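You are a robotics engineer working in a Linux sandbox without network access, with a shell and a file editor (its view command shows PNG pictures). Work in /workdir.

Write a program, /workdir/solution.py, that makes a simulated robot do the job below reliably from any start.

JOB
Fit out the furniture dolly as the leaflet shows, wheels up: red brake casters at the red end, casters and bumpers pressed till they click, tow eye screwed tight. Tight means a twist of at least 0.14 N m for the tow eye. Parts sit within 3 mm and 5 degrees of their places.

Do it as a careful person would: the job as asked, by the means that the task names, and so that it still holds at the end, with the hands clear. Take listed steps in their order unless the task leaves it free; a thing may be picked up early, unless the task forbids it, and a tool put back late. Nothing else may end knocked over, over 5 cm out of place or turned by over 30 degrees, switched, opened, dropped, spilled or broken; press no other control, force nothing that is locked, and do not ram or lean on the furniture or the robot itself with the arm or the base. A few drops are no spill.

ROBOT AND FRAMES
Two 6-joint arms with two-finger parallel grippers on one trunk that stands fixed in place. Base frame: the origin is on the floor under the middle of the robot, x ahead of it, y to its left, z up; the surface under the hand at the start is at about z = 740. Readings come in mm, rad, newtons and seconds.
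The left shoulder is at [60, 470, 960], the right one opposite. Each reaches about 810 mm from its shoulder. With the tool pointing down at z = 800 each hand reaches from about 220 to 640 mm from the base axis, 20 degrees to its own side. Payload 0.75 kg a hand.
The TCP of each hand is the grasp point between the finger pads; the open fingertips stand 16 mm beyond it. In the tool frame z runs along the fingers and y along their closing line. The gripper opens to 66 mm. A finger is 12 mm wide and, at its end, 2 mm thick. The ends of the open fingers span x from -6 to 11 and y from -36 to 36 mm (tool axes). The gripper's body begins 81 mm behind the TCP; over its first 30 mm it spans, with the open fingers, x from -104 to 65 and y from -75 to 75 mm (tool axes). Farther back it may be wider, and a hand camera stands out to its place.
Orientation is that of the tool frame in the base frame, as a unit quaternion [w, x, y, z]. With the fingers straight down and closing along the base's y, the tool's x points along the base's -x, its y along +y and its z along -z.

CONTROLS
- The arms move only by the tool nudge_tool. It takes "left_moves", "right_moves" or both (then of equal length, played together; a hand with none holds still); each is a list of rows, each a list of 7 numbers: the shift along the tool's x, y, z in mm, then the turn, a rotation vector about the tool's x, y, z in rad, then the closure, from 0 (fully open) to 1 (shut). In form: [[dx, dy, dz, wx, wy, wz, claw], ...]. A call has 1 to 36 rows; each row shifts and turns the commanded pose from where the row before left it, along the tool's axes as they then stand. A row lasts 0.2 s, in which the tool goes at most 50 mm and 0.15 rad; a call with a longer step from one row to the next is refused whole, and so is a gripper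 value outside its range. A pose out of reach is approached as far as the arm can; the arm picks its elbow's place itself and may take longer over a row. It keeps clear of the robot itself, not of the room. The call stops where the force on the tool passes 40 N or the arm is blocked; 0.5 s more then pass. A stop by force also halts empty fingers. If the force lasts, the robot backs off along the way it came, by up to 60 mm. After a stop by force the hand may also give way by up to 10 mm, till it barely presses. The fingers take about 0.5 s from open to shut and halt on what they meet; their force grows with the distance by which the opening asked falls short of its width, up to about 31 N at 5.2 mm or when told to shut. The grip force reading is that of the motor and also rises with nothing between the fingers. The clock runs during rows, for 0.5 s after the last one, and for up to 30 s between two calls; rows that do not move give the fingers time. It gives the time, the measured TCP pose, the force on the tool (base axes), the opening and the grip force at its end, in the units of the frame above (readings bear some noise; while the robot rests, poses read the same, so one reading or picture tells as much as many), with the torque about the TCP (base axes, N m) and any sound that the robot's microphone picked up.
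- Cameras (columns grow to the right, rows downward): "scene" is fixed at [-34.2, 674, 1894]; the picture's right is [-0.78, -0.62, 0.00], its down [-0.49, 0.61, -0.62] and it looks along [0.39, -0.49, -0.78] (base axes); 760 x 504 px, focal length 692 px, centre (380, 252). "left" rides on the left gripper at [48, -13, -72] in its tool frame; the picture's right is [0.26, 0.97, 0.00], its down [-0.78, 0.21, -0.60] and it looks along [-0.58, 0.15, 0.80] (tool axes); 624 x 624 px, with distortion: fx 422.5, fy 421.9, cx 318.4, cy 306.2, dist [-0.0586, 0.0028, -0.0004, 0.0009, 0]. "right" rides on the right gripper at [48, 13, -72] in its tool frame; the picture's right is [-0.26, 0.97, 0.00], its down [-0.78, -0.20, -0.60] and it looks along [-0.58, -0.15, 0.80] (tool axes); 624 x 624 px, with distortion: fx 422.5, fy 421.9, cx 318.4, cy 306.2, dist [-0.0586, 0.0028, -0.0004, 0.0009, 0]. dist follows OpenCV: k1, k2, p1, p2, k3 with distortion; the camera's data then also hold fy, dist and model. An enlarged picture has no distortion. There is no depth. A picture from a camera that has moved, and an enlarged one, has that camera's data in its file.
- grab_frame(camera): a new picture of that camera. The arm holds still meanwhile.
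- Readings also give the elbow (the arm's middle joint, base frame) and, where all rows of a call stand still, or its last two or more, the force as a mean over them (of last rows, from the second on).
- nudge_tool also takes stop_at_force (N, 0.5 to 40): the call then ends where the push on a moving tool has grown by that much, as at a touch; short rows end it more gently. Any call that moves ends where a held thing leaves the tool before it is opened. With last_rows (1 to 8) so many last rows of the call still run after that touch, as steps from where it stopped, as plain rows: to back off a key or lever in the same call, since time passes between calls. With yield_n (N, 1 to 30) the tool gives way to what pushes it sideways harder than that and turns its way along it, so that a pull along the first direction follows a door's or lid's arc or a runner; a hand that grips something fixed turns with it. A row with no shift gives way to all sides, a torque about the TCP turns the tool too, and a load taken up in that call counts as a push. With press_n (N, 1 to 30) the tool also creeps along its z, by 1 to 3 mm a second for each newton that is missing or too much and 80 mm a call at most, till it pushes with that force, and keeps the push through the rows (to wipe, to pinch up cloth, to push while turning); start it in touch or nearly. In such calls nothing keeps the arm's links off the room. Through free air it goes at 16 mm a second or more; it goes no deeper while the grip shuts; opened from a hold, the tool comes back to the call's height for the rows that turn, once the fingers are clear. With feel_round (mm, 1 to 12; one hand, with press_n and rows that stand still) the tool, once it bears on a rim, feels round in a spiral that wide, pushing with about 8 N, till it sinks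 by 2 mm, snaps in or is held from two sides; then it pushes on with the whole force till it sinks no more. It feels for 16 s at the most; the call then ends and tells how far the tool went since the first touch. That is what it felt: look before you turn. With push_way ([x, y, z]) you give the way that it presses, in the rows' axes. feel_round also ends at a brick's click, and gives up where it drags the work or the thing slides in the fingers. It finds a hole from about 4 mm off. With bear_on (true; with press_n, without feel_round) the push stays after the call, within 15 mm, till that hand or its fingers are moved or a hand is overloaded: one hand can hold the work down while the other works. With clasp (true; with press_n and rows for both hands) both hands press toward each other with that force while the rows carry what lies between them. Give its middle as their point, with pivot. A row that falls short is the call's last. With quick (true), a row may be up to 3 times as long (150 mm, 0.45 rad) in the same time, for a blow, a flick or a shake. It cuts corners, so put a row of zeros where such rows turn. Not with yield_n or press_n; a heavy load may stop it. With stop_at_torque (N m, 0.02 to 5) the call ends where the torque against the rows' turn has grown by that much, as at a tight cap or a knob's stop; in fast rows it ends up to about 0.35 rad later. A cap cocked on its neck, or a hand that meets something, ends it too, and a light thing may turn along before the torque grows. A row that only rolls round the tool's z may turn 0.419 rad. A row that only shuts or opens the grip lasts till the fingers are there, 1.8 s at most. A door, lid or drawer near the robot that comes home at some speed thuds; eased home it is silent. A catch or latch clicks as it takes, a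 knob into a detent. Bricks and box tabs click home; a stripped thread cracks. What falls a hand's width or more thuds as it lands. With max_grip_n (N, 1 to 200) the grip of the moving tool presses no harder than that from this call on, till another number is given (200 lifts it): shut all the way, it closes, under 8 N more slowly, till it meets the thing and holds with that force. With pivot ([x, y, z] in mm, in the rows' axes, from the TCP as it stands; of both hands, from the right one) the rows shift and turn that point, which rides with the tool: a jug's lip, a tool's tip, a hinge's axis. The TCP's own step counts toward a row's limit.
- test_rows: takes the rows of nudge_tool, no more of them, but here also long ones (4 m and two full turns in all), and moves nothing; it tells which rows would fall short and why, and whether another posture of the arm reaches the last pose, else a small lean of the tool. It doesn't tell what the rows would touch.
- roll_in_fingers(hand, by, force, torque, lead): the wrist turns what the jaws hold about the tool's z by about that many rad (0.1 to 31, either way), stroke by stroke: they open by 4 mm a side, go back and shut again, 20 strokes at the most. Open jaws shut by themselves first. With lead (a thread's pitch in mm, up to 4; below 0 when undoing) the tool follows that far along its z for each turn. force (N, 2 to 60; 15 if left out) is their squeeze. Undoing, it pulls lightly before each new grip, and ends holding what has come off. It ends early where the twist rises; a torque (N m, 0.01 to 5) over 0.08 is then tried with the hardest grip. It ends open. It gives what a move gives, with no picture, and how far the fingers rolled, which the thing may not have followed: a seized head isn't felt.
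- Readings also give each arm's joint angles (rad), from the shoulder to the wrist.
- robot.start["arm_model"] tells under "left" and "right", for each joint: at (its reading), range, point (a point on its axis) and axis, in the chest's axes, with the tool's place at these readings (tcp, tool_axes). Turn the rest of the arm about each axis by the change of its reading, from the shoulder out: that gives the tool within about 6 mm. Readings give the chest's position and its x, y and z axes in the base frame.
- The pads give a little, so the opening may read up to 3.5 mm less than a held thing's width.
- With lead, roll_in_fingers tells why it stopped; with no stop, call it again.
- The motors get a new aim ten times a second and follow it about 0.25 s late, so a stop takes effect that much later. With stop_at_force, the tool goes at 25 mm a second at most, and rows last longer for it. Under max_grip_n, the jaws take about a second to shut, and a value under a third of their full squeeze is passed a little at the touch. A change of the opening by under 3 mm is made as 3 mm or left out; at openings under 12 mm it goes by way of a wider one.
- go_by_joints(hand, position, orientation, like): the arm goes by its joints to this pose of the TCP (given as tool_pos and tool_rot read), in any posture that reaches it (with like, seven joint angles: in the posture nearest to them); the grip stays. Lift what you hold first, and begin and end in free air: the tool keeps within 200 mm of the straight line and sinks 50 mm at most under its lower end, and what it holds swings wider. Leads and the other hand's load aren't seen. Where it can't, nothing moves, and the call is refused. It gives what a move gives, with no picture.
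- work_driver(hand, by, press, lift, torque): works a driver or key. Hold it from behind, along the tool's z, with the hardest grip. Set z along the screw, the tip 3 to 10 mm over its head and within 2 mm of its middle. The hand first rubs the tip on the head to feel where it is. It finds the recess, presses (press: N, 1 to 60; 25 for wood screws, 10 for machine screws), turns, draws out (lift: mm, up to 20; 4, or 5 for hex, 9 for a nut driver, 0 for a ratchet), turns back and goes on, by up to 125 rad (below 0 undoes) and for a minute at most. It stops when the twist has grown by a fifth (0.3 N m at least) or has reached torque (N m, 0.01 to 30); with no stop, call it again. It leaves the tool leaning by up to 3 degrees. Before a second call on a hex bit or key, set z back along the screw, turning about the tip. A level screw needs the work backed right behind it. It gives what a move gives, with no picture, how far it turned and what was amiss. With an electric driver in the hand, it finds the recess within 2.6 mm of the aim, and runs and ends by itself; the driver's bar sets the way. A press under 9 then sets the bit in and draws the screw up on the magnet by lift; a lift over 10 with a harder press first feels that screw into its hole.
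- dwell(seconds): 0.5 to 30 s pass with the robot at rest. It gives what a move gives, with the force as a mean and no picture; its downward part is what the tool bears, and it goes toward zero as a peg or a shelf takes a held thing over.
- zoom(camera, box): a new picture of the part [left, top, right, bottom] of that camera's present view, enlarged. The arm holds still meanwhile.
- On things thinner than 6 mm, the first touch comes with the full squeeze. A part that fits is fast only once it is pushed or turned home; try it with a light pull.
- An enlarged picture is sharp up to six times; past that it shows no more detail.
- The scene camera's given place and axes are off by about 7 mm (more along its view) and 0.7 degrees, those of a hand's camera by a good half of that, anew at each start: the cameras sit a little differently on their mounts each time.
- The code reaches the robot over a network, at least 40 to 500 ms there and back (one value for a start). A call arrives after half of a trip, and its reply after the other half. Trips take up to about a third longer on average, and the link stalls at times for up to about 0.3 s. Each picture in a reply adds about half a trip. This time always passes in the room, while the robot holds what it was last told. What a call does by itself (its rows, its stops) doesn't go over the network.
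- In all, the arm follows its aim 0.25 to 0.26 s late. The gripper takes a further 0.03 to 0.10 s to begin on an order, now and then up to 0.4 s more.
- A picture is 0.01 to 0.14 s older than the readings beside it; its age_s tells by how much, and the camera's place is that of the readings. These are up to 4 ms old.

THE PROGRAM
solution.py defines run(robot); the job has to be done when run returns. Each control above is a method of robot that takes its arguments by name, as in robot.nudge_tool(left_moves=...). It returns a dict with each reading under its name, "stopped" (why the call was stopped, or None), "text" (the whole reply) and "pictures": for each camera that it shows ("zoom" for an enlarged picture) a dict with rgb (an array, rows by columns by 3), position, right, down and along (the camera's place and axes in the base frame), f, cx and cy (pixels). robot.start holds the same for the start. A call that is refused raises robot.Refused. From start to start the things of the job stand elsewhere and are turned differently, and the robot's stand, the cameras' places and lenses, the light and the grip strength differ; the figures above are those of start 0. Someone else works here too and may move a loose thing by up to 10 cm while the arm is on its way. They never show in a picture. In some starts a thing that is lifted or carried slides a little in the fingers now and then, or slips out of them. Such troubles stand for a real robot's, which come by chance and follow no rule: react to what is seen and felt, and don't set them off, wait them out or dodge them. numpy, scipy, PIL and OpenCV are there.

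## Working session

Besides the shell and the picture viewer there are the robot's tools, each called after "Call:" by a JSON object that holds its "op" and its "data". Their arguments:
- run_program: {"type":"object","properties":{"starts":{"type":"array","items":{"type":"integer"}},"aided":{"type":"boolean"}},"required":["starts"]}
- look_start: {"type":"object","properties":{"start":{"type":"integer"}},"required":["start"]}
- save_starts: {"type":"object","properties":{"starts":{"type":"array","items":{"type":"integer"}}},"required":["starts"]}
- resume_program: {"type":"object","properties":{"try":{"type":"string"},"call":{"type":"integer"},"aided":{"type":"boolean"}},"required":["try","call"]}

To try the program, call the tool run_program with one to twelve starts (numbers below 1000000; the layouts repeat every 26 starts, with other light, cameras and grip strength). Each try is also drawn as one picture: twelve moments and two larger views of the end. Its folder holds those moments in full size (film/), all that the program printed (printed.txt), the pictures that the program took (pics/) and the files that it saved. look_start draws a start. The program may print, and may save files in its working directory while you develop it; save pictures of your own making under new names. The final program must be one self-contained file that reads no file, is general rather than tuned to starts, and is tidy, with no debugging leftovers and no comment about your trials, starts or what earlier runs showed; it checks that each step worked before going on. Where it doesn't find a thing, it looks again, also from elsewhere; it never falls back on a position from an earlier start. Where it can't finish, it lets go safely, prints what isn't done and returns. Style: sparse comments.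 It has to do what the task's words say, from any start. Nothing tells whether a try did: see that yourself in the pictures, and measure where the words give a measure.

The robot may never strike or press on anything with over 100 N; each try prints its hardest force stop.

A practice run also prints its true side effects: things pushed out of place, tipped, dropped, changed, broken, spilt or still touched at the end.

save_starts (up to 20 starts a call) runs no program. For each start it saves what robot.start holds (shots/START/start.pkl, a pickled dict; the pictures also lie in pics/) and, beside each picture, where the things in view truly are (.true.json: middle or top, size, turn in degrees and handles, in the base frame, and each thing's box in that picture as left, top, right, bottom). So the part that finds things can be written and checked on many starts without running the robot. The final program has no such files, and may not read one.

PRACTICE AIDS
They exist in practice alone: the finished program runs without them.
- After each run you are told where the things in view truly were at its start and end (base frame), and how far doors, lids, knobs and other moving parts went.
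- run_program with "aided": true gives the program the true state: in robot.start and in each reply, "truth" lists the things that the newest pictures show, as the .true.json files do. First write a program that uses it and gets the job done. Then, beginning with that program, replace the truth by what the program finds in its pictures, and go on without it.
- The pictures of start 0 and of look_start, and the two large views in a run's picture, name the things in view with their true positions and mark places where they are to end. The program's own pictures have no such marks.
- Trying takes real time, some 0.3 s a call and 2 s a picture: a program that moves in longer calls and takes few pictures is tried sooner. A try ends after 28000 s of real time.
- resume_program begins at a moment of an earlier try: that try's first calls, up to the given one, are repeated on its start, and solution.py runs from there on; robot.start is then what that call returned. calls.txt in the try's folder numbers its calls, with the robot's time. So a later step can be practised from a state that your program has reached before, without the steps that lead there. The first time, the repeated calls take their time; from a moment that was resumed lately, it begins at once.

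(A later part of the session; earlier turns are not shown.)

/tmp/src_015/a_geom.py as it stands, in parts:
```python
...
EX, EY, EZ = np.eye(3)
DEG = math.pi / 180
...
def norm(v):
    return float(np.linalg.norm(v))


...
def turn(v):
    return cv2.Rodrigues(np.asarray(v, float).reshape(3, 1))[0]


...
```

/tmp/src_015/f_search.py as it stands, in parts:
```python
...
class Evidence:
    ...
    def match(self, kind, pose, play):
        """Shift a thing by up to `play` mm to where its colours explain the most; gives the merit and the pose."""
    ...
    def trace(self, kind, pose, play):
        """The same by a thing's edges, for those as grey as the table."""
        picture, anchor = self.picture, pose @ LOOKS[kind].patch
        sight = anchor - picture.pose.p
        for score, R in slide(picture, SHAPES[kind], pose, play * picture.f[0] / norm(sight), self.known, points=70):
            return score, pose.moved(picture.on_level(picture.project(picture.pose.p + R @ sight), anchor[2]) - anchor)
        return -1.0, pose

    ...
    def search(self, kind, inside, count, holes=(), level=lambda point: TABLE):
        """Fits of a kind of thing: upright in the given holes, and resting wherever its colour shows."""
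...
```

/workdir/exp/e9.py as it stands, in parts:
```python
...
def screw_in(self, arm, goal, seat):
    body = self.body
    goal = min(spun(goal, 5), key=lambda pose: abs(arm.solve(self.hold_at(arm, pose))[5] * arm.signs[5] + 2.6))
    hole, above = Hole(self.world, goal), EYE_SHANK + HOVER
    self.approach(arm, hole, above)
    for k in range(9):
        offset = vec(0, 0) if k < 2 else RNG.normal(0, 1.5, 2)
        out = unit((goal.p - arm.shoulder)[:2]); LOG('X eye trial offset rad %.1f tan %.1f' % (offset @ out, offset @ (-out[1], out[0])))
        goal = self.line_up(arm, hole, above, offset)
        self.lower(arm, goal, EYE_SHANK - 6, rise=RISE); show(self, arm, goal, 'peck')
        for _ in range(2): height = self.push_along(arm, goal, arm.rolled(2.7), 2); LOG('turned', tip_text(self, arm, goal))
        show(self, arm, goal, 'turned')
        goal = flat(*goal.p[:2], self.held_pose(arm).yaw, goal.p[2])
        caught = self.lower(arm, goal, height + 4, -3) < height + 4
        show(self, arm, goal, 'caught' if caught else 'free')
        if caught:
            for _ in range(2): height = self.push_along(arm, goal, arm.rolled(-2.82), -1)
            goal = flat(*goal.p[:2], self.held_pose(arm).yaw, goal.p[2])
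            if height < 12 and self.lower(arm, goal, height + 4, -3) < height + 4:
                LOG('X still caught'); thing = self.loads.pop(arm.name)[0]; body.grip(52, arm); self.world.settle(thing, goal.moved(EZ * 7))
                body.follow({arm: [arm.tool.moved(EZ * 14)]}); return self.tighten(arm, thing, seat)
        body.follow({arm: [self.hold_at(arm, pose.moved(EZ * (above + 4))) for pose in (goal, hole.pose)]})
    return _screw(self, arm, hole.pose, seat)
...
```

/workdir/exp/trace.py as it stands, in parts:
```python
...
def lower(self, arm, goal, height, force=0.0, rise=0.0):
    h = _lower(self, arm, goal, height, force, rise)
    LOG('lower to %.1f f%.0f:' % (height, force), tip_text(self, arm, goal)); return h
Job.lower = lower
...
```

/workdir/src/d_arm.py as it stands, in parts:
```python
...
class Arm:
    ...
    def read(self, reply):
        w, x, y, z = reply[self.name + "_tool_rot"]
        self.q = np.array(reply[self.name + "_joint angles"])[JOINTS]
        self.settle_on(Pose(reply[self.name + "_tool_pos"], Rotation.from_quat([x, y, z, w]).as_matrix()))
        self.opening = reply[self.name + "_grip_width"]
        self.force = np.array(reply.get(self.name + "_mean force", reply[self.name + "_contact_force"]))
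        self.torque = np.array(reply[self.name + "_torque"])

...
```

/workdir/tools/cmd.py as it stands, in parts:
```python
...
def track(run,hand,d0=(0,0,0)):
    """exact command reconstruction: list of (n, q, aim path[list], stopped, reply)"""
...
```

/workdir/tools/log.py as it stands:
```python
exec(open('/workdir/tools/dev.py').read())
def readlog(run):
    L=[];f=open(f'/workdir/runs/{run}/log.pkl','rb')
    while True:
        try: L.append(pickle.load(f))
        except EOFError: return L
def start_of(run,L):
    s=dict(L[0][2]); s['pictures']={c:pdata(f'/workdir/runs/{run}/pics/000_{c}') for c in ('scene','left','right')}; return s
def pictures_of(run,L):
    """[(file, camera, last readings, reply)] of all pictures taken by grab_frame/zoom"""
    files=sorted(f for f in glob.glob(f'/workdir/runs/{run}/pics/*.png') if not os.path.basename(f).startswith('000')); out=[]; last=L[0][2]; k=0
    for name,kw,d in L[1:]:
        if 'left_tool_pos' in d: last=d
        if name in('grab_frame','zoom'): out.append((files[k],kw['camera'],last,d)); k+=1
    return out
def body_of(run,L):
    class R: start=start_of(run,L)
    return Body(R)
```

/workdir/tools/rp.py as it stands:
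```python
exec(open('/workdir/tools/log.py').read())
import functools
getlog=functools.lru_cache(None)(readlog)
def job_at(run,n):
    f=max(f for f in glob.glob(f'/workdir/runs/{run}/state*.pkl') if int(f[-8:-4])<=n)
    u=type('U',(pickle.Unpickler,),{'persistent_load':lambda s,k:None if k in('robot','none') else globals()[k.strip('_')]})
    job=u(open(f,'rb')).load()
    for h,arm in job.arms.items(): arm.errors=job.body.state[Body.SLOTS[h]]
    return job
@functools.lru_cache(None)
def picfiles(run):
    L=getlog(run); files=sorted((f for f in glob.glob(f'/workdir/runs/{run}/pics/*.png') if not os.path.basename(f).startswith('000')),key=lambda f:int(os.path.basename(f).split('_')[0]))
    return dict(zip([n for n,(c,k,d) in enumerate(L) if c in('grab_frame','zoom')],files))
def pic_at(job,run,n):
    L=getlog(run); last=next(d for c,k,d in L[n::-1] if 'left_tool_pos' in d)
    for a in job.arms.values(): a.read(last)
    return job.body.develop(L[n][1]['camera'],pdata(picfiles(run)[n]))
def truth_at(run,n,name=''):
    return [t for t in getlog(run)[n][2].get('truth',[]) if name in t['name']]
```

View /tmp/a.png

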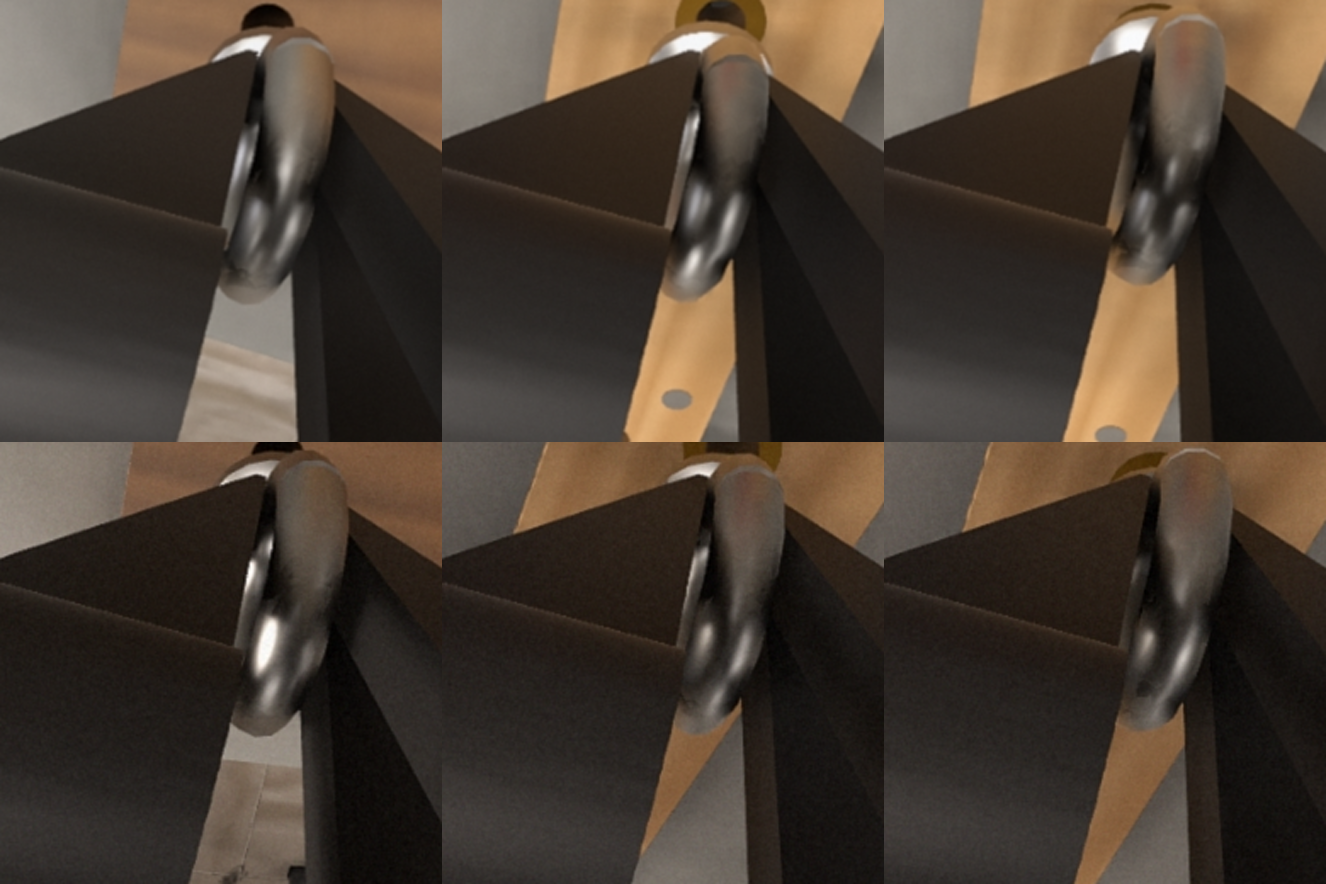

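```bash
cd /workdir && python3 - <<'EOF'
import re,numpy as np
np.set_printoptions(precision=1,suppress=True)
for s in (12,9,3,0,4,6):
    T=open(f'runs/017_start{s}/trace.txt').read().split('\n')
    for tgt in ('16.0','33.0'):
        A=[];k=0
        for l in T:
            m=re.search(r'lower to '+tgt+r' f0: rad (\S+) tan (\S+) h (\S+)',l)
            if m: A.append([float(m[1]),float(m[2]),float(m[3])-float(tgt)])
        A=np.array(A)
        if len(A)>3: print(s,tgt,len(A),'first mean',A[::2].mean(0),'sd',A[::2].std(0),'second mean',A[1::2].mean(0),'sd',A[1::2].std(0))
EOF
for s in 9 0; do echo == $s; awk '/X bushing/{f=1} f' runs/017_start$s/trace.txt | grep -E "X |stir|lower to (20|[0-9]\.|1)|!!" | sed 's/model.*//; s/X //; s/ true//; s/\.0\b//g; s/F \[[^]]* \([-0-9.]*\) *\]/F\1/; s/open.*//; s/lower to /L/; s/\[[0-9]*, [-0-9]*, \([0-9]*\)\]/\1/; s/hole.*//; s/[0-9.]*deg//; s/ f0//' | cut -c11-80 | tr -s ' ' | tr '\n' ';' | sed 's/trial offset/\n/g; s/; bushing/\nBUSH/g' | cut -c1-260 | head -42; echo; done
```

```text
12 16.0 28 first mean [ 0.1 -0.1  0.4] sd [1.1 1.1 1.8] second mean [-0.5  0.5 -0.3] sd [1.2 0.9 2. ]
12 33.0 36 first mean [-0.2 -0.3 -0.8] sd [1.9 1.2 4.1] second mean [-0.  -0.5 -1. ] sd [1.4 0.9 3.4]
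9 16.0 10 first mean [ 1.   0.5 -0.8] sd [1.5 0.5 2.5] second mean [-1.7 -0.4 -4.4] sd [1.1 0.7 1.4]
9 33.0 100 first mean [ 0.  -0.2 -0.2] sd [1.7 1.2 2.6] second mean [-0.1 -0.   0.3] sd [1.6 1.1 2.4]
3 16.0 34 first mean [-0.4  0.5  0.5] sd [1.  0.9 1.6] second mean [-0.4  0.1 -0.1] sd [1.1 0.7 1.9]
3 33.0 46 first mean [ 0.4 -0.3  0.2] sd [1.5 0.9 4.7] second mean [ 0.  -0.1 -0.5] sd [1.3 0.8 4.5]
0 16.0 28 first mean [0.4 0.2 0.2] sd [1.5 1.3 1.6] second mean [-0.5 -0.1 -0.8] sd [1.6 1.2 1.3]
0 33.0 62 first mean [0.2 0.1 0.1] sd [1.2 1.1 1.5] second mean [-0.2  0.1 -0.4] sd [1.1 1.4 1.5]
4 33.0 172 first mean [ 0.1  0.1 -0.3] sd [1.  1.  1.4] second mean [ 0.1  0.1 -0.4] sd [1.2 1.  1.2]
6 16.0 17 first mean [ 0.2 -0.3 -0.4] sd [1.  1.2 1.6] second mean [-0.3 -0.3 -0.7] sd [0.7 0.5 1. ]
6 33.0 112 first mean [-0.3  0.  -0.6] sd [1.2 1.1 1.8] second mean [ 0.1  0.1 -0.2] sd [1.3 1.2 1.5]
== 9
 bushing L grip18 span 419; 
 rad 0 tan 0; L20: rad -0.2 tan 0.8 h 20.5 F4.1 ; peck 792 tilt 0 ; 
 rad -0.7 tan 0.5; L20: rad 0 tan 0.4 h 21.6 F4.2 ; peck 793 tilt 1 ; 
 rad 0.3 tan 1.7; L20: rad -0.3 tan -1.1 h 19.8 F3.9 ; peck 791 tilt 0 ; 
 rad -0.1 tan 0.4; L20: rad -0.2 tan 0.1 h 21.5 F3.6 ; peck 793 tilt 0 ; L16.5: rad -0.3 tan 0.2 h 16.5 F3.8 ; L11.5: rad -0.1 tan 0.3 h 12.2 F ; L7.2: rad -0 tan -0 h 7.5 F ; L2.5: rad -0.7 tan 0.2 h 1.7 F3.6 ; down 773 tilt 0 ; released 772 tilt 0 
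BUSH L grip20 span 417; 
 rad 0 tan 0; L20: rad 0.6 tan 0.1 h 19.9 F3.8 ; peck 791 tilt 0 ; 
 rad 1.4 tan -0.1; L20: rad 0.4 tan -0.7 h 26.9 F20.1 ; peck 799 tilt 4 ; stir 1.5 f2: rad -2.1 tan -2.7 h 25.5 F16.7 ; stir 799 tilt 8 ; stir 2.5 f2: rad -4.9 tan -2.4 h 18.3 F1.5 ; stir 791 tilt 9 ; 
 rad 2 tan -1.2; L20: rad 0.2 tan 0.3 h 28.7 F16.1 ; peck 800 tilt 0 ; stir 1.5 f2: rad -2.7 tan 1.3 h 19.3 F1.9 ; stir 791 tilt 3 ; 
 rad 1.9 tan 0.7; L20: rad -1.1 tan 0.5 h 19.9 F4.8 ; peck 791 tilt 1 ; released 772 tilt 0 
BUSH L grip18 span 416; 
 rad 0 tan 0; L20: rad 1.6 tan -0.4 h 20.7 F3.9 ; peck 792 tilt 1 ; 
 rad 0.8 tan -1.4; L20: rad -1 tan 0.8 h 19.3 F3.6 ; peck 791 tilt 1 ; 
 rad -2.3 tan 0.4; L20: rad 3.8 tan -1.8 h 27.6 F17.7 ; peck 799 tilt 5 ; stir 1.5 f2: rad 4.4 tan -2.3 h 27.2 F16.8 ; stir 799 tilt 7 ; stir 2.5 f2: rad 4.9 tan -3 h 26.6 F15.6 ; stir 799 tilt 8 ; 
 rad -0.4 tan 2.8; L20: rad 2.3 tan -1.6 h 27.4 F ; peck 799 tilt 5 ; stir 1.5 f2: rad 2.4 tan -2.1 h 27.2 F15.6 ; stir 799 tilt 6 ; stir 2.5 f2: rad 2.4 tan -2.4 h 26.9 F14.9 ; stir 799 tilt 7 ; 
 rad 0 tan 0; L20: rad 0.6 tan 0.4 h 20 F4.4 ; peck 791 tilt 1 ; released 772 tilt 0 
BUSH L grip19 span 434; 
 rad 0 tan 0; L20: rad 0.2 tan 0.1 h 23.6 F11.6 ; peck 795 tilt 1 ; stir 1.5 f2: rad -0.4 tan 0.3 h 21.2 F10.5 ; stir 792 tilt 1 ; 
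 rad -2 tan -0.5; L20: rad 2.3 tan -0.9 h 23 F-1.1 ; peck 798 tilt 1 ; stir 1.5 f2: rad -0.4 tan -1.2 h 19.4 F0.6 ; stir 794 tilt 1 ; 
 rad 1.5 tan 2.2; L20: rad 2.3 tan -0.1 h 25.1 F6.3 ; peck 800 tilt 1 ; stir 1.5 f2: rad 0.8 tan -0.3 h 24.6 F11.7 ; stir 800 tilt 1 ; stir 2.5 f2: rad -0.1 tan -0.7 h 24.6 F11.1 ; stir 800 tilt 2 ; 
 rad -1.2 tan 1.4; L20: rad 0.5 tan -0.7 h 22.6 F7.3 ; peck 795 tilt 1 ; stir 1.5 f2: rad 0.6 tan -0.9 h 21.1 F7.8 ; stir 794 tilt 1 ; released 794 tilt 1 ; sits 21.65349862151254; pushed 788 tilt 11
BUSH L grip17 span 516; 
 rad 0 tan 0; L20: rad 1.9 tan -0.5 h 22.8 F9.1 ; peck 794 tilt 3 ; stir 1.5 f2: rad -0.3 tan -0.7 h 21.1 F6.9 ; stir 793 tilt 2 ; 
 rad 1 tan 1.2; L20: rad 4.5 tan 2.1 h 25.7 F6.1 ; peck 800 tilt 1 ; stir 1.5 f2: rad 4.5 tan 2.1 h 25.6 F8.8 ; stir 800 tilt 1 ; stir 2.5 f2: rad 4.6 tan 2.3 h 25.5 F8.7 ; stir 800 tilt 2 ; 
 rad 2.3 tan 0.9; L20: rad 3.8 tan 0.3 h 27.1 F8.4 ; peck 800 tilt 2 ; stir 1.5 f2: rad 3.3 tan -0.2 h 27.1 F9.1 ; stir 800 tilt 3 ; stir 2.5 f2: rad 3.9 tan -0.4 h 26.9 F9.3 ; stir 800 tilt 0 ; 
 rad 1.2 tan -1; L20: rad 4.6 tan 1.5 h 27.6 F9.4 ; peck 800 tilt 1 ; stir 1.5 f2: rad 3.6 tan 1.6 h 27.2 F13.8 ; stir 800 tilt 4 ; stir 2.5 f2: rad 1.7 tan 1.3 h 26.8 F11.6 ; stir 800 tilt 5 ; 
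 rad 0 tan 0; L20: rad 0.3 tan 0.5 h 23.5 F7.5 ; peck 795 tilt 0 ; stir 1.5 f2: rad -1.5 tan -0.1 h 21.1 F6.6 ; stir 793 tilt 2 ; released 793 tilt 2 ; sits 20.589613341012182; pushed 789 tilt 7
BUSH L grip30 span 431; 
 rad 0 tan 0; L20: rad 0.5 tan -0.2 h 28.1 F17.6 ; peck 800 tilt 4 ; stir 1.5 f2: rad -1.1 tan -1 h 27.6 F ; stir 800 tilt 5 ; stir 2.5 f2: rad -2.4 tan -1.1 h 27 F14.5 ; stir 800 tilt 6 ; 
 rad -0.5 tan 1.2; L20: rad 0.5 tan -0.7 h 20.9 F ; peck 792 tilt 1 ; 
 rad 3.4 tan 0.8; L20: rad 1 tan 0.2 h 28.2 F19.7 ; peck 800 tilt 2 ; stir 1.5 f2: rad -1.4 tan -2.7 h 27.5 F16.1 ; stir 800 tilt 4 ; stir 2.5 f2: rad -5.5 tan -2.7 h 20.8 F1.8 ; stir 793 tilt 6 ; 
 rad -0.7 tan -0.1; L20: rad 1.4 tan 1.6 h 20.4 F5.5 ; peck 792 tilt 1 ; released 772 tilt 0 
BUSH L grip20 span 410; 
 rad 0 tan 0; L20: rad 3.3 tan 0.1 h 27.5 F17.9 ; peck 799 tilt 6 ; stir 1.5 f2: rad 3.1 tan -0.5 h 27.1 F13.9 ; stir 799 tilt 7 ; stir 2.5 f2: rad 4.2 tan -1.6 h 26.3 F ; stir 798 tilt 10 ; 
 rad 2.2 tan 1.6; L20: rad -1.1 tan -1.6 h 18 F4.4 ; peck 790 tilt 1 ; 
 rad 0.2 tan 0.7; L20: rad 0.7 tan -0.4 h 21.8 F4.2 ; peck 793 tilt 1 ; 
 rad 1.3 tan -1.1; L20: rad -0.7 tan 0.9 h 17.9 F3.9 ; peck 789 tilt 1 ; L12.9: rad -1.1 tan -0.5 h 11 F3.9 ; L6: rad -0.5 tan 0.1 h 3.4 F3.8 ; L1: rad -0.3 tan 0.4 h 0.7 F8.7 ; down 772 tilt 1 ; released 772 tilt 0 
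BUSH L grip31 span 554; 
 rad 0 tan 0; L20: rad 5.2 tan 0.2 h 28.4 F9.3 ; peck 800 tilt 0 ; stir 1.5 f2: rad 6.4 tan 0.4 h 28.4 F11.8 ; stir 800 tilt 0 ; stir 2.5 f2: rad 5.3 tan 0.4 h 28.1 F ; stir 800 tilt 2 ; 
 rad -1.5 tan 0.3; L20: rad -0.7 tan -1 h 24.2 F5.4 ; peck 795 tilt 0 ; stir 1.5 f2: rad -0.7 tan -0.8 h 21.8 F4.7 ; stir 793 tilt 1 ; 
 rad -2.7 tan -0.6; L20: rad 3.4 tan -1 h 28.4 F3.3 ; peck 800 tilt 1 ; stir 1.5 f2: rad 4.5 tan -0.4 h 28 F7.9 ; stir 800 tilt 1 ; stir 2.5 f2: rad 3.8 tan -0.5 h 28 F5.3 ; stir 800 tilt 1 ; 
 rad -2.1 tan 2.5; L20: rad 2.6 tan -0.4 h 28.6 F6.8 ; peck 800 tilt 1 ; stir 1.5 f2: rad 4.7 tan -0.7 h 28.4 F8.8 ; stir 800 tilt 2 ; stir 2.5 f2: rad 6.5 tan -2 h 28.6 F10.7 ; stir 800 tilt 2 ; 

== 0
 bushing L grip30 span 564; 
 rad 0 tan 0; L20: rad 2.9 tan -1.3 h 29.3 F7.5 ; peck 800 tilt 1 ; 
 rad 2.3 tan 0.8; L20: rad 0.5 tan 1.3 h 29.3 F8.2 ; peck 800 tilt 1 ; 
 rad 1.6 tan 3; L20: rad 3 tan -1.8 h 29.6 F7.7 ; peck 800 tilt 1 ; 
 rad -1.5 tan -2.6; L20: rad 3.7 tan -1 h 30.2 F8.1 ; peck 800 tilt 1 ; 
 rad 0 tan 0; L20: rad 4.8 tan -0.5 h 29.3 F7.9 ; peck 800 tilt 2 ; 
 rad -0.7 tan 0; L20: rad 1.6 tan -0.1 h 28.1 F10.4 ; peck 799 tilt 2 ; stir 1.5 f2: rad -0.4 tan 0.4 h 21.9 F8.4 ; stir 792 tilt 2 ; L16.9: rad 0.9 tan 0.1 h 21.4 F8.1 ; L16.4 f2: rad 0.9 tan 0.1 h 21.3 F10.4 ; down 792 tilt 2 ; released 792 tilt 3 ; sits 19.
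BUSH L grip17 span 462; 
 rad 0 tan 0; L20: rad 1.4 tan 0.4 h 23.8 F8.7 ; peck 795 tilt 0 ; stir 1.5 f2: rad -0.3 tan 0.7 h 21.4 F9.7 ; stir 793 tilt 1 ; 
 rad -1 tan -0.7; L20: rad -0.7 tan 2.4 h 19.2 F-1.3 ; peck 795 tilt 1 ; 
 rad -2.4 tan -0.4; L20: rad 2 tan -0.5 h 25.5 F3.8 ; peck 806 tilt 1 ; stir 1.5 f2: rad -0.3 tan 1.3 h 19.1 F1.9 ; stir 800 tilt 1 ; 
 rad 0 tan 2.4; L20: rad 0.3 tan 0.6 h 22.9 F8.9 ; peck 800 tilt 0 ; stir 1.5 f2: rad -0.5 tan 0.4 h 22.9 F10.2 ; stir 800 tilt 0 ; stir 2.5 f2: rad -2.1 tan 0.3 h 22.7 F11.6 ; stir 800 tilt 1 ; 
 rad 0 tan 0; L20: rad 1.2 tan 0.2 h 21.8 F8.1 ; peck 795 tilt 0 ; released 795 tilt 0 ; sits 22.241977861009445; pushed 791 tilt 9
BUSH L grip30 span 501; 
 rad 0 tan 0; L20: rad 1 tan 1 h 21.1 F3.6 ; peck 792 tilt 1 ; 
 rad 0.5 tan 1.7; L20: rad -1 tan -0.9 h 28.7 F16.1 ; peck 800 tilt 3 ; stir 1.5 f2: rad -3.1 tan -1.8 h 28.6 F13.5 ; stir 800 tilt 2 ; stir 2.5 f2: rad -5.6 tan -2.5 h 28.7 F12.3 ; stir 800 tilt 2 ; 
 rad 0.9 tan 0.4; L20: rad 1.3 tan -0.8 h 29.3 F15.2 ; peck 800 tilt 0 ; 
 rad -1.6 tan 0.7; L20: rad 0 tan 1.6 h 29 F14.5 ; peck 800 tilt 1 ; 
 rad 0 tan 0; L20: rad 0.8 tan 0.9 h 20.4 F3.4 ; peck 791 tilt 1 ; L15.4: rad 0.5 tan 0.2 h 15.8 F3.4 ; L10.8: rad 1 tan 0.4 h 11 F3.2 ; L6: rad -0.1 tan 0.6 h 5.4 F3.7 ; L1: rad 0.4 tan 0.6 h 3.6 F9.5 ; L1: rad 0.9 tan 0.3 h 3.6 F8.8 ; L1 f2: rad 0.9 tan 0.5 
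BUSH R grip29 span 450; 
 rad 0 tan 0; L20: rad 4.1 tan 0.5 h 29.2 F12.1 ; peck 800 tilt 2 ; 
 rad 0.8 tan 1; L20: rad 4.9 tan -1.2 h 29.2 F10.9 ; peck 800 tilt 2 ; 
 rad -1.3 tan 0.1; L20: rad 1.1 tan -0.6 h 20.7 F ; peck 791 tilt 3 ; 
 rad -1.3 tan 0.4; L20: rad 1.4 tan 0.4 h 21.4 F5.3 ; peck 791 tilt 3 ; L16.4: rad 0.3 tan -0.1 h 17.8 F3.4 ; L12.8: rad 0.3 tan 0 h 14.1 F5.6 ; L9.1: rad 0.5 tan -0.1 h 13.6 F10.6 ; L8.6 f2: rad 0.5 tan -0.1 h 13.1 F12.6 ; down 784 tilt 4 ; released 772 tilt 
BUSH R grip31 span 491; 
 rad 0 tan 0; L20: rad 0.7 tan 0.3 h 24 F8.6 ; peck 795 tilt 4 ; released 772 tilt 0 
BUSH R grip30 span 495; 
 rad 0 tan 0; L20: rad 1.7 tan -0.8 h 28.4 F12.2 ; peck 800 tilt 1 ; stir 1.5 f2: rad 1.8 tan -0.3 h 27.9 F14.6 ; stir 800 tilt 3 ; stir 2.5 f2: rad -0.4 tan 2.3 h 26.8 F14.9 ; stir 799 tilt 8 ; 
 rad 0.8 tan -1.3; L20: rad 1.7 tan -1.1 h 28.8 F12.1 ; peck 800 tilt 1 ; stir 1.5 f2: rad 1.2 tan -1 h 28.7 F13.9 ; stir 800 tilt 1 ; stir 2.5 f2: rad 0 tan -0.4 h 28.5 F10.9 ; stir 800 tilt 4 ; 
 rad -1.1 tan -1.9; L20: rad 0.7 tan 3.2 h 20.7 F4.2 ; peck 791 tilt 1 ; 
 rad 2.2 tan 3.1; L20: rad 3.5 tan 0.6 h 29.1 F11.7 ; peck 800 tilt 1 ; 
 rad 0 tan 0; L20: rad -0.3 tan 1.2 h 20.2 F3.7 ; peck 791 tilt 1 ; released 772 tilt 0 ;
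```

```bash
cd /workdir && python3 - <<'EOF'
exec(open('/workdir/tools/rp.py').read())
import re
rows=[]
for s in (12,9,3,0,4,6):
    run=f'017_start{s}'; L=getlog(run)
    T=open(f'runs/{run}/trace.txt').read().split('\n'); pick=0; last=''
    for l in T:
        if 'X bushing' in l: pick+=1
        if 'lower to' in l or 'stir ' in l and 'X' not in l: last=l
        m=re.match(r'\s*(\d+)\s+\d+\s+X (peck|stir|released) (?:true )?\[(.*?)\] tilt (\d+)',l)
        if m and pick:
            n=int(m[1]); c=np.array(eval(m[3])); tr=L[n][2]['truth']
            b=min((t for t in tr if 'caster bushing' in t['name']),key=lambda t:norm(c-t['centre'])); f=[t for t in tr if 'frame' in t['name']]
            if not f: continue
            f=f[0]; loc=turn(-EZ*f['yaw']*DEG)@(c-f['centre'])
            rows.append((s,pick,m[2],c[2]-(f['centre'][2]-760),b['tilt'],(b['yaw']-f['yaw'])%360,int(np.sign(loc[0])),int(np.sign(loc[1]))))
from itertools import groupby
for k,g in groupby(rows,key=lambda r:r[:2]):
    g=[r for r in g if r[3]<798]
    if g: print(k,'sock',g[0][6:],' '.join('%s%d/%d@%d'%(r[2][0],r[3]-772,r[4],r[5]) for r in g))
EOF
```

```text
(12, 1) sock (-1, 1) p21/0@348 s15/2@341 r0/0@341
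(12, 2) sock (-1, -1) p19/0@199 p18/0@199 p19/0@198 r0/0@199
(12, 3) sock (-1, 1) p21/0@338 p20/0@338 r0/0@338
(12, 4) sock (1, -1) p22/2@350 s21/3@351 p23/1@352 r23/1@352
(9, 1) sock (-1, 1) p20/0@43 p21/1@44 p19/0@43 p21/0@44 r0/0@44
(9, 2) sock (-1, 1) p19/0@145 s19/9@150 s19/3@151 p19/1@152 r0/0@152
(9, 3) sock (-1, 1) p20/1@53 p19/1@53 p19/1@54 r0/0@53
(9, 4) sock (-1, -1) p23/1@273 s20/1@274 p23/1@274 s22/1@273 p23/1@274 s22/1@274 r22/1@274
(9, 5) sock (1, 1) p22/3@93 s21/2@93 p23/0@86 s21/2@86 r21/2@86
(9, 6) sock (-1, 1) p20/1@236 s21/6@229 p20/1@229 r0/0@227
(9, 7) sock (-1, 1) p18/1@233 p21/1@233 p17/1@233 r0/0@233
(9, 8) sock (1, -1) p23/0@9 s21/1@9 p24/0@7 r24/0@7
(9, 9) sock (-1, 1) p19/0@208 p19/1@208 p22/0@208 r0/0@208
(3, 1) sock (1, -1) s21/1@99 s21/1@99 p20/1@101 r2/2@100
(3, 4) sock (-1, 1) p20/0@215 p21/0@215 r0/0@215
(3, 5) sock (1, -1) p25/1@194 s15/1@195 r0/0@194
(3, 6) sock (-1, 1) p18/1@234 p18/1@234 p19/1@233 r0/0@234
(0, 1) sock (1, 1) s20/2@263 r20/3@263
(0, 2) sock (-1, 1) p23/0@267 s21/1@267 p22/1@268 p23/0@267 r23/0@267
(0, 3) sock (-1, -1) p20/1@234 p19/1@238 r0/0@238
(0, 4) sock (1, -1) p19/3@200 p19/3@201 r0/0@202
(0, 5) sock (-1, -1) p23/4@280 r0/0@281
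(0, 6) sock (1, -1) p19/1@208 p19/1@208 r0/0@208
(4, 1) sock (1, 1) p20/1@79 p19/1@79 p19/1@79 r0/0@79
(4, 2) sock (1, 1) p18/0@77 p20/1@78 r0/0@77
(4, 3) sock (1, 1) p20/1@77 p19/1@77 p18/1@77 p19/1@76 r0/0@74
(4, 4) sock (1, 1) p18/1@76 p18/1@77 p19/1@77 p20/1@77 r0/0@77
(4, 5) sock (1, 1) p18/0@77 p17/0@78 p19/0@78 r0/0@77
(4, 6) sock (-1, -1) s14/3@37 r0/0@37
(4, 7) sock (-1, 1) p19/1@60 p20/1@59 p20/1@57 r0/0@58
(4, 8) sock (1, -1) p24/1@178 s22/3@179 s21/6@181 s25/2@181 p25/0@182 r24/0@182
(4, 9) sock (-1, -1) p20/0@11 p22/1@11 s18/5@10 r1/3@10
(4, 10) sock (-1, -1) p19/1@12 p19/1@20
(4, 11) sock (-1, 1) p23/1@263 s21/1@263 s23/3@262 p23/1@261 s21/1@262 r19/1@262
(6, 1) sock (-1, 1) p21/0@174 p21/1@174 p21/0@175 s20/0@175 r16/0@174
(6, 2) sock (1, 1) p19/1@15 p19/1@14 p22/0@9 s21/0@9 r21/1@9
(6, 3) sock (-1, -1) p20/0@111 p19/0@111 r0/0@114
(6, 4) sock (1, -1) s14/2@21 p21/1@21 s15/2@20 p18/0@21 r0/0@20
(6, 5) sock (1, -1) p20/0@22 s15/0@22 r0/0@22
(6, 6) sock (1, -1) p22/1@22 s16/6@22 p25/0@17 s12/6@15 r0/0@14
(6, 7) sock (-1, -1) p19/1@125 p19/1@125 p19/1@124 r0/0@124
(6, 8) sock (1, -1) s18/4@260 s17/2@259
(6, 9) sock (1, -1) s16/1@41 s16/3@41 r0/0@41
```

```bash
cd /workdir; cat tools/cmd.py | head -40; sed -n 96,152p src/b_model.py; sed -n 189,258p src/b_model.py
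```

```text
exec(open('/workdir/tools/rp.py').read())
def track(run,hand,d0=(0,0,0)):
    """exact command reconstruction: list of (n, q, aim path[list], stopped, reply)"""
    L=getlog(run); s=start_of(run,L); arm=Arm(hand,s)
    cmd=Pose(arm.read_pose.p+d0,downward(0)); out=[]
    for n,(c,k,d) in enumerate(L):
        if 'left_tool_pos' not in d or c=='start': continue
        rows=k.get(hand+'_moves') or []; path=[]
        for r in rows:
            cmd=cmd@Pose(r[:3],turn(r[3:6])); path.append(arm.angles(cmd.R,cmd.p)[0])
        arm.read(d)
        if d.get('stopped') and rows: break
        out.append((n,arm.q.copy(),path,arm.angles(cmd.R,cmd.p),d))
    return arm,out
class Edges:
    """Points on the visible edges of a shape, with the change of colour expected across each."""

    def __init__(self, picture, solids, pose, others=(), spacing=5.0, backdrop="table", margin=0):
        to_camera = picture.pose.inv() @ pose
        ends = np.concatenate([s.outline(to_camera.inv().p) for s in solids if s.used])
        length = np.linalg.norm(ends[:, 1] - ends[:, 0], axis=1)
        which = np.repeat(np.arange(len(ends)), np.ceil(length / 0.5).astype(int))
        share = (np.arange(len(which)) - np.searchsorted(which, which) + 0.5) / np.bincount(which)[which]
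        way = unit(ends[which, 1] - ends[which, 0])
        points = ends[which, 0] + way * (share * length[which])[:, None]
        seen = to_camera @ points
        pixels = picture.pixels(seen)
        along = picture.pixels(to_camera @ (points + 0.5 * way)) - pixels
        run = np.cumsum(np.minimum(np.linalg.norm(along, axis=1), spacing))
        keep = (np.diff(np.floor(run / spacing), prepend=0) > 0) & (seen[:, 2] > 15)
        keep &= np.all(np.abs(seen[:, :2]) < 1.2 * seen[:, 2:], 1)
        keep &= np.all((pixels > -margin) & (pixels < picture.size + margin), 1)
        points, seen, pixels = points[keep], seen[keep], pixels[keep]
        across = unit(along[keep])[:, ::-1] * (1, -1)

        rays = [unit(seen)] + [unit(picture.rays(pixels + side * 1.3 * across)) for side in (1, -1)]
        rays = np.array(rays) @ picture.pose.R.T
        reach, paint, normal = cast([(solids, pose), *others], picture.pose.p, rays.reshape(-1, 3))
        reach, paint, normal = reach.reshape(3, -1), paint.reshape(3, -1)[1:], normal.reshape(3, -1, 3)[1:]
        beyond = np.isinf(reach[1:])
        paint[beyond] = PAINT_INDEX[backdrop or "table"]
        colour, shiny, dark = shaded(paint, normal), np.isin(paint, SHINY), np.isin(paint, DARK).any(0)
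        # Steel that faces down or sideways mirrors what lies behind it, a little darker.
        mirrors = shiny & (rebound(rays[1:], normal) < -0.3)
        colour = np.where((mirrors & ~dark)[..., None], 0.75 * colour[::-1], colour)
        hue = unit(colour[0]) - unit(colour[1])
        by_hue = (np.linalg.norm(hue, axis=1) > 0.1) & ~dark
        step = colour[0] - colour[1]
        probe = np.where(by_hue[:, None], unit(hue), np.sign(step.sum(1, keepdims=True) + 1e-6) * unit(np.ones(3)))
        contrast = np.sum(probe * step, 1) / (colour.mean((0, 2)) + 15)
        loose = (shiny & ~mirrors).any(0) & ~by_hue & ~dark
        loose |= (paint == PAINT_INDEX["white"]).any(0) & ~by_hue & (contrast < 0.2)
        if backdrop is None:
            loose |= beyond.any(0) & ~dark
        loose &= paint[0] != paint[1]
        keep = (reach[0] > np.linalg.norm(seen, axis=1) - 0.4) & (loose | (contrast > 0.1)) & ~shiny.all(0)
        if not np.isin(PAINT_INDEX["finger"], [s.paint for s in solids]):
            keep &= (paint != PAINT_INDEX["finger"]).all(0)
        self.points, self.pixels, self.across = points[keep], pixels[keep], across[keep]
        self.probe, self.loose = probe[keep], loose[keep]
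        self.contrast = np.where(loose, 0.4, np.clip(contrast, 0.15, 1.0))[keep]
        self.weight = np.where(loose, 0.4, np.where(paint[0] == paint[1], 0.4, 1.0))[keep]

    def response(self, picture, pixels, sigma, pick=slice(None)):
        """How well the picture shows each edge at these pixels (edges by places by 2); 1 is as expected."""
        reach = self.across[pick, None] * (0.6 + 0.9 * sigma)
        ahead, behind = picture.colours(pixels + reach, sigma), picture.colours(pixels - reach, sigma)
        change = ahead - behind
        value = np.where(self.loose[pick, None], np.linalg.norm(change, axis=2), np.sum(change * self.probe[pick, None], 2))
        light = ndimage.uniform_filter1d((ahead + behind).mean(2) / 2, 5, axis=1, mode="nearest") + 15
        return value / light / (0.6 * self.contrast[pick, None]) * picture.shows(pixels)
def pixel_slopes(picture, edges, pose):
    arms = edges.points @ pose.R.T
    moves = [np.tile(e, (len(arms), 1)) for e in np.eye(3)] + [np.cross(e, arms) for e in np.eye(3)]
    here = picture.project(arms + pose.p)
    steps = [0.05] * 3 + [0.0005] * 3
    return here, np.stack([np.sum((picture.project(arms + pose.p + m * s) - here) * edges.across, 1) / s
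                           for m, s in zip(moves, steps)], 1)


def slide(picture, solids, pose, radius, others=(), backdrop="table", best=1, points=260):
    """Turns of the line of sight, up to `radius` pixels, that lay the shape best on the picture."""
    edges = Edges(picture, solids, pose, others, 4.0, backdrop, margin=radius / 2)
    if len(edges.points) < 8:
        return []
    pick = slice(None, None, max(1, len(edges.points) // points))
    pitch = 2.0 if radius <= 24 else 3.0 if radius <= 70 else 4.0
    steps = np.arange(-math.ceil(radius / pitch), math.ceil(radius / pitch) + 1) * pitch
    shifts = np.stack(np.meshgrid(steps, steps), -1).reshape(-1, 2)
    value = np.clip(edges.response(picture, edges.pixels[pick, None] + shifts, pitch * 0.8, pick), -0.3, 0.8)
    score = (edges.weight[pick] @ value / edges.weight[pick].sum()).reshape(len(steps), -1)
    peaks = np.flatnonzero(score == ndimage.maximum_filter(score, 5))
    middle, found = edges.pixels.mean(0), []
    for i in peaks[np.argsort(-score.flat[peaks])][:best]:
        sight = unit(picture.rays(np.array([middle, middle + shifts[i]]))) @ picture.pose.R.T
        found.append((score.flat[i], swing(*sight)))
    return found


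def refine(picture, solids, pose, cov, others=(), backdrop="table", prior=None, reaches=(9, 6, 4, 3, 2.5)):
    """Least squares on the edges' offsets, held to the prior pose by its covariance."""
    prior, stiffness = prior or pose, np.linalg.inv(cov)
    fit, edges = Fit(pose), None
    for level, reach in enumerate(reaches):
        if level % 2 == 0:
            edges = Edges(picture, solids, pose, others, 4.0, backdrop)
            if len(edges.points) < 8:
                return Fit(pose)
        here, slopes = pixel_slopes(picture, edges, pose)
        offsets = np.linspace(-reach, reach, 2 * int(2 * reach) + 1)
        value = edges.response(picture, here[:, None] + offsets[:, None] * edges.across[:, None], 1.2 if reach > 4 else 0.7)
        peak = (value[:, 1:-1] >= value[:, :-2]) & (value[:, 1:-1] > value[:, 2:])
        merit = peak * np.minimum(value[:, 1:-1], 0.8 + 0.2 * value[:, 1:-1]) * np.exp(-0.7 * (offsets[1:-1] / reach) ** 2)
        at, rows = merit.argmax(1) + 1, np.arange(len(here))
        left, top, right = value[rows, at - 1], value[rows, at], value[rows, at + 1]
        offset = offsets[at] + (offsets[1] - offsets[0]) * 0.5 * np.clip((right - left) / (2 * top - left - right + 1e-9), -1, 1)
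        strength = np.clip((top - 0.15) / 0.4, 0, 1) * (merit.max(1) > 0) * edges.weight
        delta, lag = np.zeros(6), gap(pose, prior)
        for scale in (0.6 * reach, 0.4 * reach, 0.3 * reach, 0.3 * reach):
            weight = strength / (1 + ((offset - slopes @ delta) / scale) ** 2) ** 2
            information = slopes.T @ (slopes * weight[:, None]) / 1.5 ** 2
            delta = np.linalg.solve(information + stiffness, slopes.T @ (weight * offset) / 1.5 ** 2 - stiffness @ lag)
        pose = stepped(pose, delta)
        good = strength * (np.abs(offset - slopes @ delta) < 1.5)
        in_view = edges.weight * picture.shows(here)
        fit = Fit(pose, information, good.sum() / max(in_view.sum(), 8), good.sum())
    return fit


def locate(picture, solids, guesses, cov, radius, others=(), backdrop="table", tries=2):
    """The best fit of a shape near any of the guessed poses."""
    starts = [(score, guess, R) for guess in guesses
              for score, R in slide(picture, solids, guess, radius, others, backdrop, tries)]
    starts.sort(key=lambda start: -start[0])
    fits = [Fit(guesses[0])]
    for score, guess, R in starts[:tries]:
        if score > 0.6 * starts[0][0]:
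            moved = Pose(guess.turned(R, picture.pose.p).p, guess.R)
            eased = cov + spread(norm(moved.p - guess.p) / 2, 0)
            fits.append(refine(picture, solids, moved, eased, others, backdrop, guess))
    return max(fits, key=lambda fit: fit.score * min(fit.count, 40))
```

```bash
cd /workdir && cat > /tmp/an.py <<'EOF'
exec(open('/workdir/tools/cmd.py').read())
import re
np.set_printoptions(precision=1,suppress=True,linewidth=200)
run='017_start4'
arm,out=track(run,'left'); O={o[0]:o for o in out}
T=open(f'runs/{run}/trace.txt').read().split('\n'); pick=0
for l in T:
    if 'X bushing' in l: pick+=1; (pick in(2,3)) and print(l[10:])
    m=re.match(r'\s*(\d+)\s+\d+\s+lower to (33|20).0 f0: (rad \S+ tan \S+ h \S+)',l)
    if m and pick in(2,3):
        n,q,path,a,d=O[int(m[1])]; P=np.array(path)
        print(n,'lag',(q-a[0])*1e3,'last',(P[-1]-P[1])*1e3,'q',(q*1e3)%1000,m[3])
EOF
python3 /tmp/an.py
```

```text
 X bushing L grip19 span 414
221 lag [ -1.7  -7.2 -14.5  -1.2  16.1  -9.3] last [  0.5  64.1   6.   -8.6 -34.9  13.2] q [118.  411.8 841.7 771.8 128.  416.2] rad -0.6 tan 1.8 h 31.9
222 lag [ -3.1 -10.5  -8.3  -5.9  11.1  -0.3] last [  0.3  53.   14.1   0.1 -20.5   4.1] q [125.4 408.8 845.4 766.9 126.7 430.9] rad -0.8 tan 0.1 h 32.4
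223 lag [  0.5 -25.4 -22.3   0.5  31.1 -12.9] last [  0.5  81.5  22.2 -13.  -55.6  23.2] q [122.4 422.9 838.8 766.8 116.4 429.7] rad 1.8 tan 0.6 h 28.0
231 lag [  1.1  -6.8 -13.3  -6.7  18.8   2.8] last [  0.3  68.8   8.7  -9.2 -34.3  13.7] q [ 99.2 381.2 884.8 805.2  47.1 398.8] rad -1.7 tan 1.3 h 30.8
232 lag [  0.6  -5.1 -11.4  -7.8  11.8   5.8] last [  0.3  50.8  13.7   0.2 -18.2  -0.2] q [ 98.7 380.2 885.9 810.   39.6 393.2] rad -0.5 tan 0.2 h 30.6
234 lag [ -2.1  -8.  -11.4  -3.5  11.8  -8.1] last [  0.3  50.1  13.8   0.1 -17.5  13.8] q [104.6 375.9 885.7 803.4  43.7 393.4] rad -0.3 tan -0.8 h 32.5
235 lag [ -2.8  -4.5 -12.1   0.7  19.1  -3.1] last [  0.3  54.1  15.3  -8.2 -22.9  -0. ] q [ 97.  379.6 885.1 806.2  52.2 398.4] rad -2.7 tan 2.1 h 31.4
236 lag [  0.4 -25.  -20.3  -1.3  35.5  -6.5] last [  0.4  80.1  22.3  -6.2 -54.7  21.7] q [106.4 386.1 884.8 797.8  32.4 407.4] rad 1.4 tan -0.8 h 28.7
244 lag [ -0.2  -4.6 -14.7  -4.3  14.1   1.1] last [  0.2  25.3  19.8  -2.7 -39.4   7.6] q [148.5 459.3 784.9 731.3 202.2 455.6] rad 0.1 tan -0.3 h 31.8
245 lag [  0.6  -5.7 -13.9  -6.9  12.9   2.1] last [  0.5  52.4  14.3   0.  -20.   11.4] q [141.8 456.4 785.8 737.  202.2 456. ] rad -0.2 tan 1.0 h 32.5
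247 lag [ -2.5 -10.2  -5.5  -6.    8.3  -2.9] last [  0.5  54.   14.9   0.  -22.   12.1] q [142.  452.8 791.9 737.8 199.6 445.1] rad -1.8 tan 0.6 h 32.6
248 lag [ -1.5  -9.8 -13.6  -6.7  19.9   0.6] last [  0.4  53.8  15.1   0.1 -22.1  -0.1] q [143.4 454.8 783.8 737.  213.2 448.6] rad -1.8 tan 0.8 h 34.2
249 lag [ -1.6  -4.  -14.6  -0.1  18.4  -5.2] last [  0.7  84.3  20.5 -11.4 -58.   21.8] q [143.5 488.6 787.4 737.1 177.3 451.5] rad -1.2 tan -0.6 h 18.8
253 lag [ -3.7  -3.8 -17.5  -2.5  17.4  -3.4] last [  0.5  67.6  24.1  -0.6 -39.3   7.6] q [145.8 459.8 790.4 733.9 210.9 448. ] rad -0.4 tan 1.0 h 31.2
254 lag [ -1.2  -9.6 -10.4  -4.7  13.4   4.7] last [  0.3  51.    2.    0.  -18.4   4.2] q [149.  450.9 799.6 731.7 205.  460.4] rad -1.0 tan 0.3 h 32.5
255 lag [  0.8 -27.9 -18.1   0.1  33.6 -12.2] last [  0.6  81.2  21.3 -12.4 -53.8  24.2] q [145.1 460.1 798.5 730.5 193.3 455.4] rad 0.5 tan 1.3 h 28.7
263 lag [ -2.8  -4.1 -19.   -1.3  17.8  -4.7] last [  0.5  65.3   6.5  -2.7 -28.1   7.2] q [146.9 439.1 816.2 726.8 167.4 465. ] rad 0.6 tan -0.1 h 32.4
264 lag [ -0.7  -3.2 -18.1  -3.4  17.    0.5] last [  0.4  53.6   2.6  -1.1 -21.5   4.5] q [150.  438.2 819.3 723.6 165.7 474.7] rad 0.3 tan -0.4 h 32.2
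265 lag [  0.6 -28.8 -15.4   0.3  31.5 -13.1] last [  0.6  81.1   6.6 -13.4 -53.4  25. ] q [145.4 439.1 829.4 720.9 147.6 473.9] rad 0.1 tan 1.2 h 29.1
269 lag [ -2.5  -4.3 -16.2   1.2  16.9  -7.6] last [  0.6  68.2  22.4  -9.3 -31.3  19.1] q [138.9 430.2 831.2 732.9 143.2 463.7] rad -0.2 tan 1.1 h 31.5
270 lag [ -3.7  -2.6 -15.5  -4.5  13.8  -4.8] last [  0.3  51.9  -1.    0.  -19.2   1.6] q [143.7 430.5 831.9 726.  140.9 468.2] rad 0.5 tan 0.5 h 31.4
271 lag [ -2.4  -9.5 -13.5  -1.2  14.2  -4.2] last [  0.5  79.9  20.5 -13.5 -51.8  24.3] q [145.2 450.2 841.1 721.8 110.1 481.8] rad 0.6 tan -0.2 h 21.0
 X bushing L grip19 span 413
289 lag [ -5.2  -2.1 -21.5  -2.2  16.5  -5.1] last [  0.2  56.7   2.5  -2.3 -25.8   5.7] q [123.9 420.4 831.7 772.  132.8 421.3] rad 0.8 tan -0.1 h 31.2
290 lag [ -0.2  -0.3 -17.6  -6.   12.3  -1. ] last [  0.2  51.2   0.6   0.2 -18.9  -0.2] q [128.8 419.6 836.9 776.  129.3 413.1] rad -0.8 tan -2.8 h 30.1
291 lag [  0.1  -7.3 -20.1   0.5  15.7  -3.6] last [  0.5  76.8  20.9  -6.  -49.8  18.3] q [122.9 438.2 842.  770.  101.  428.9] rad 0.8 tan -0.3 h 21.2
295 lag [ -0.3  -8.4 -14.3  -4.5  14.4  -3.1] last [  0.4  66.9  19.6  -2.6 -39.2  13.8] q [131.  413.2 841.4 764.1 143.2 419.7] rad -0.4 tan -1.5 h 32.9
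296 lag [  2.   -2.5 -20.    0.8  23.4  -6.5] last [  0.4  54.9  15.3  -8.  -23.5  12.1] q [127.2 419.1 835.3 769.  152.2 419.8] rad -1.3 tan -0.7 h 32.2
297 lag [  2.1  -7.5 -16.2  -5.9  10.2  -5.4] last [  0.5  81.1   7.7  -4.3 -54.8  23.1] q [126.9 440.2 847.7 757.8 102.8 432.7] rad 1.9 tan -0.3 h 20.0
301 lag [  0.6  -3.6 -19.9  -4.1  19.8   1.3] last [  0.4  67.2  18.8  -2.7 -38.6  13.9] q [125.3 426.6 824.8 757.2 153.9 424.7] rad 0.4 tan 1.0 h 32.0
302 lag [ -2.   -7.2 -14.6  -6.6  16.3   0.6] last [  0.3  53.1  -0.3   0.1 -20.9  11.4] q [129.3 421.5 830.8 762.3 150.6 427.1] rad -0.7 tan -1.5 h 32.4
303 lag [  1.7  -3.3 -18.9  -2.6  22.7  -6.5] last [  0.6  81.7  21.6 -10.9 -55.   23.5] q [127.2 453.5 833.5 755.2 125.1 431.7] rad -1.2 tan -0.0 h 19.1
307 lag [ -1.6  -6.8 -18.6   1.3  19.6 -10.2] last [  0.5  69.4   7.9  -3.  -41.7  14.8] q [120.8 419.8 838.3 757.4 150.8 411.1] rad -0.5 tan 0.2 h 31.7
308 lag [ -6.9  -1.4 -17.2  -2.6  21.9 -10.9] last [  0.2  52.5  -1.    0.1 -20.    4.2] q [121.6 423.9 839.7 752.5 153.2 416. ] rad -1.9 tan 1.2 h 30.3
309 lag [ -1.1 -24.1 -24.1  -7.8  41.2  -1.7] last [  0.4  77.8  19.8  -5.2 -49.5   9.2] q [128.1 426.6 840.2 741.9 138.7 434.6] rad 1.7 tan 0.2 h 28.9
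317 lag [ -2.2  -4.6 -13.6  -0.2  20.   -6.5] last [  0.4  68.3  19.   -9.  -39.7  14.4] q [130.2 422.7 840.2 757.  148.1 417. ] rad -1.6 tan -1.1 h 30.6
318 lag [  0.5  -3.3 -18.3  -2.3  24.7  -0.9] last [  0.3  50.3  13.    0.1 -16.9  -0.2] q [125.7 421.6 835.3 755.  152.7 422.5] rad -0.3 tan 1.0 h 32.2
319 lag [ -3.   -7.2 -16.    0.5  18.9 -12.2] last [  0.4  81.5   6.8 -13.2 -54.2  23.7] q [128.8 444.  845.7 750.9 112.3 427.1] rad 0.9 tan -0.8 h 20.1
```

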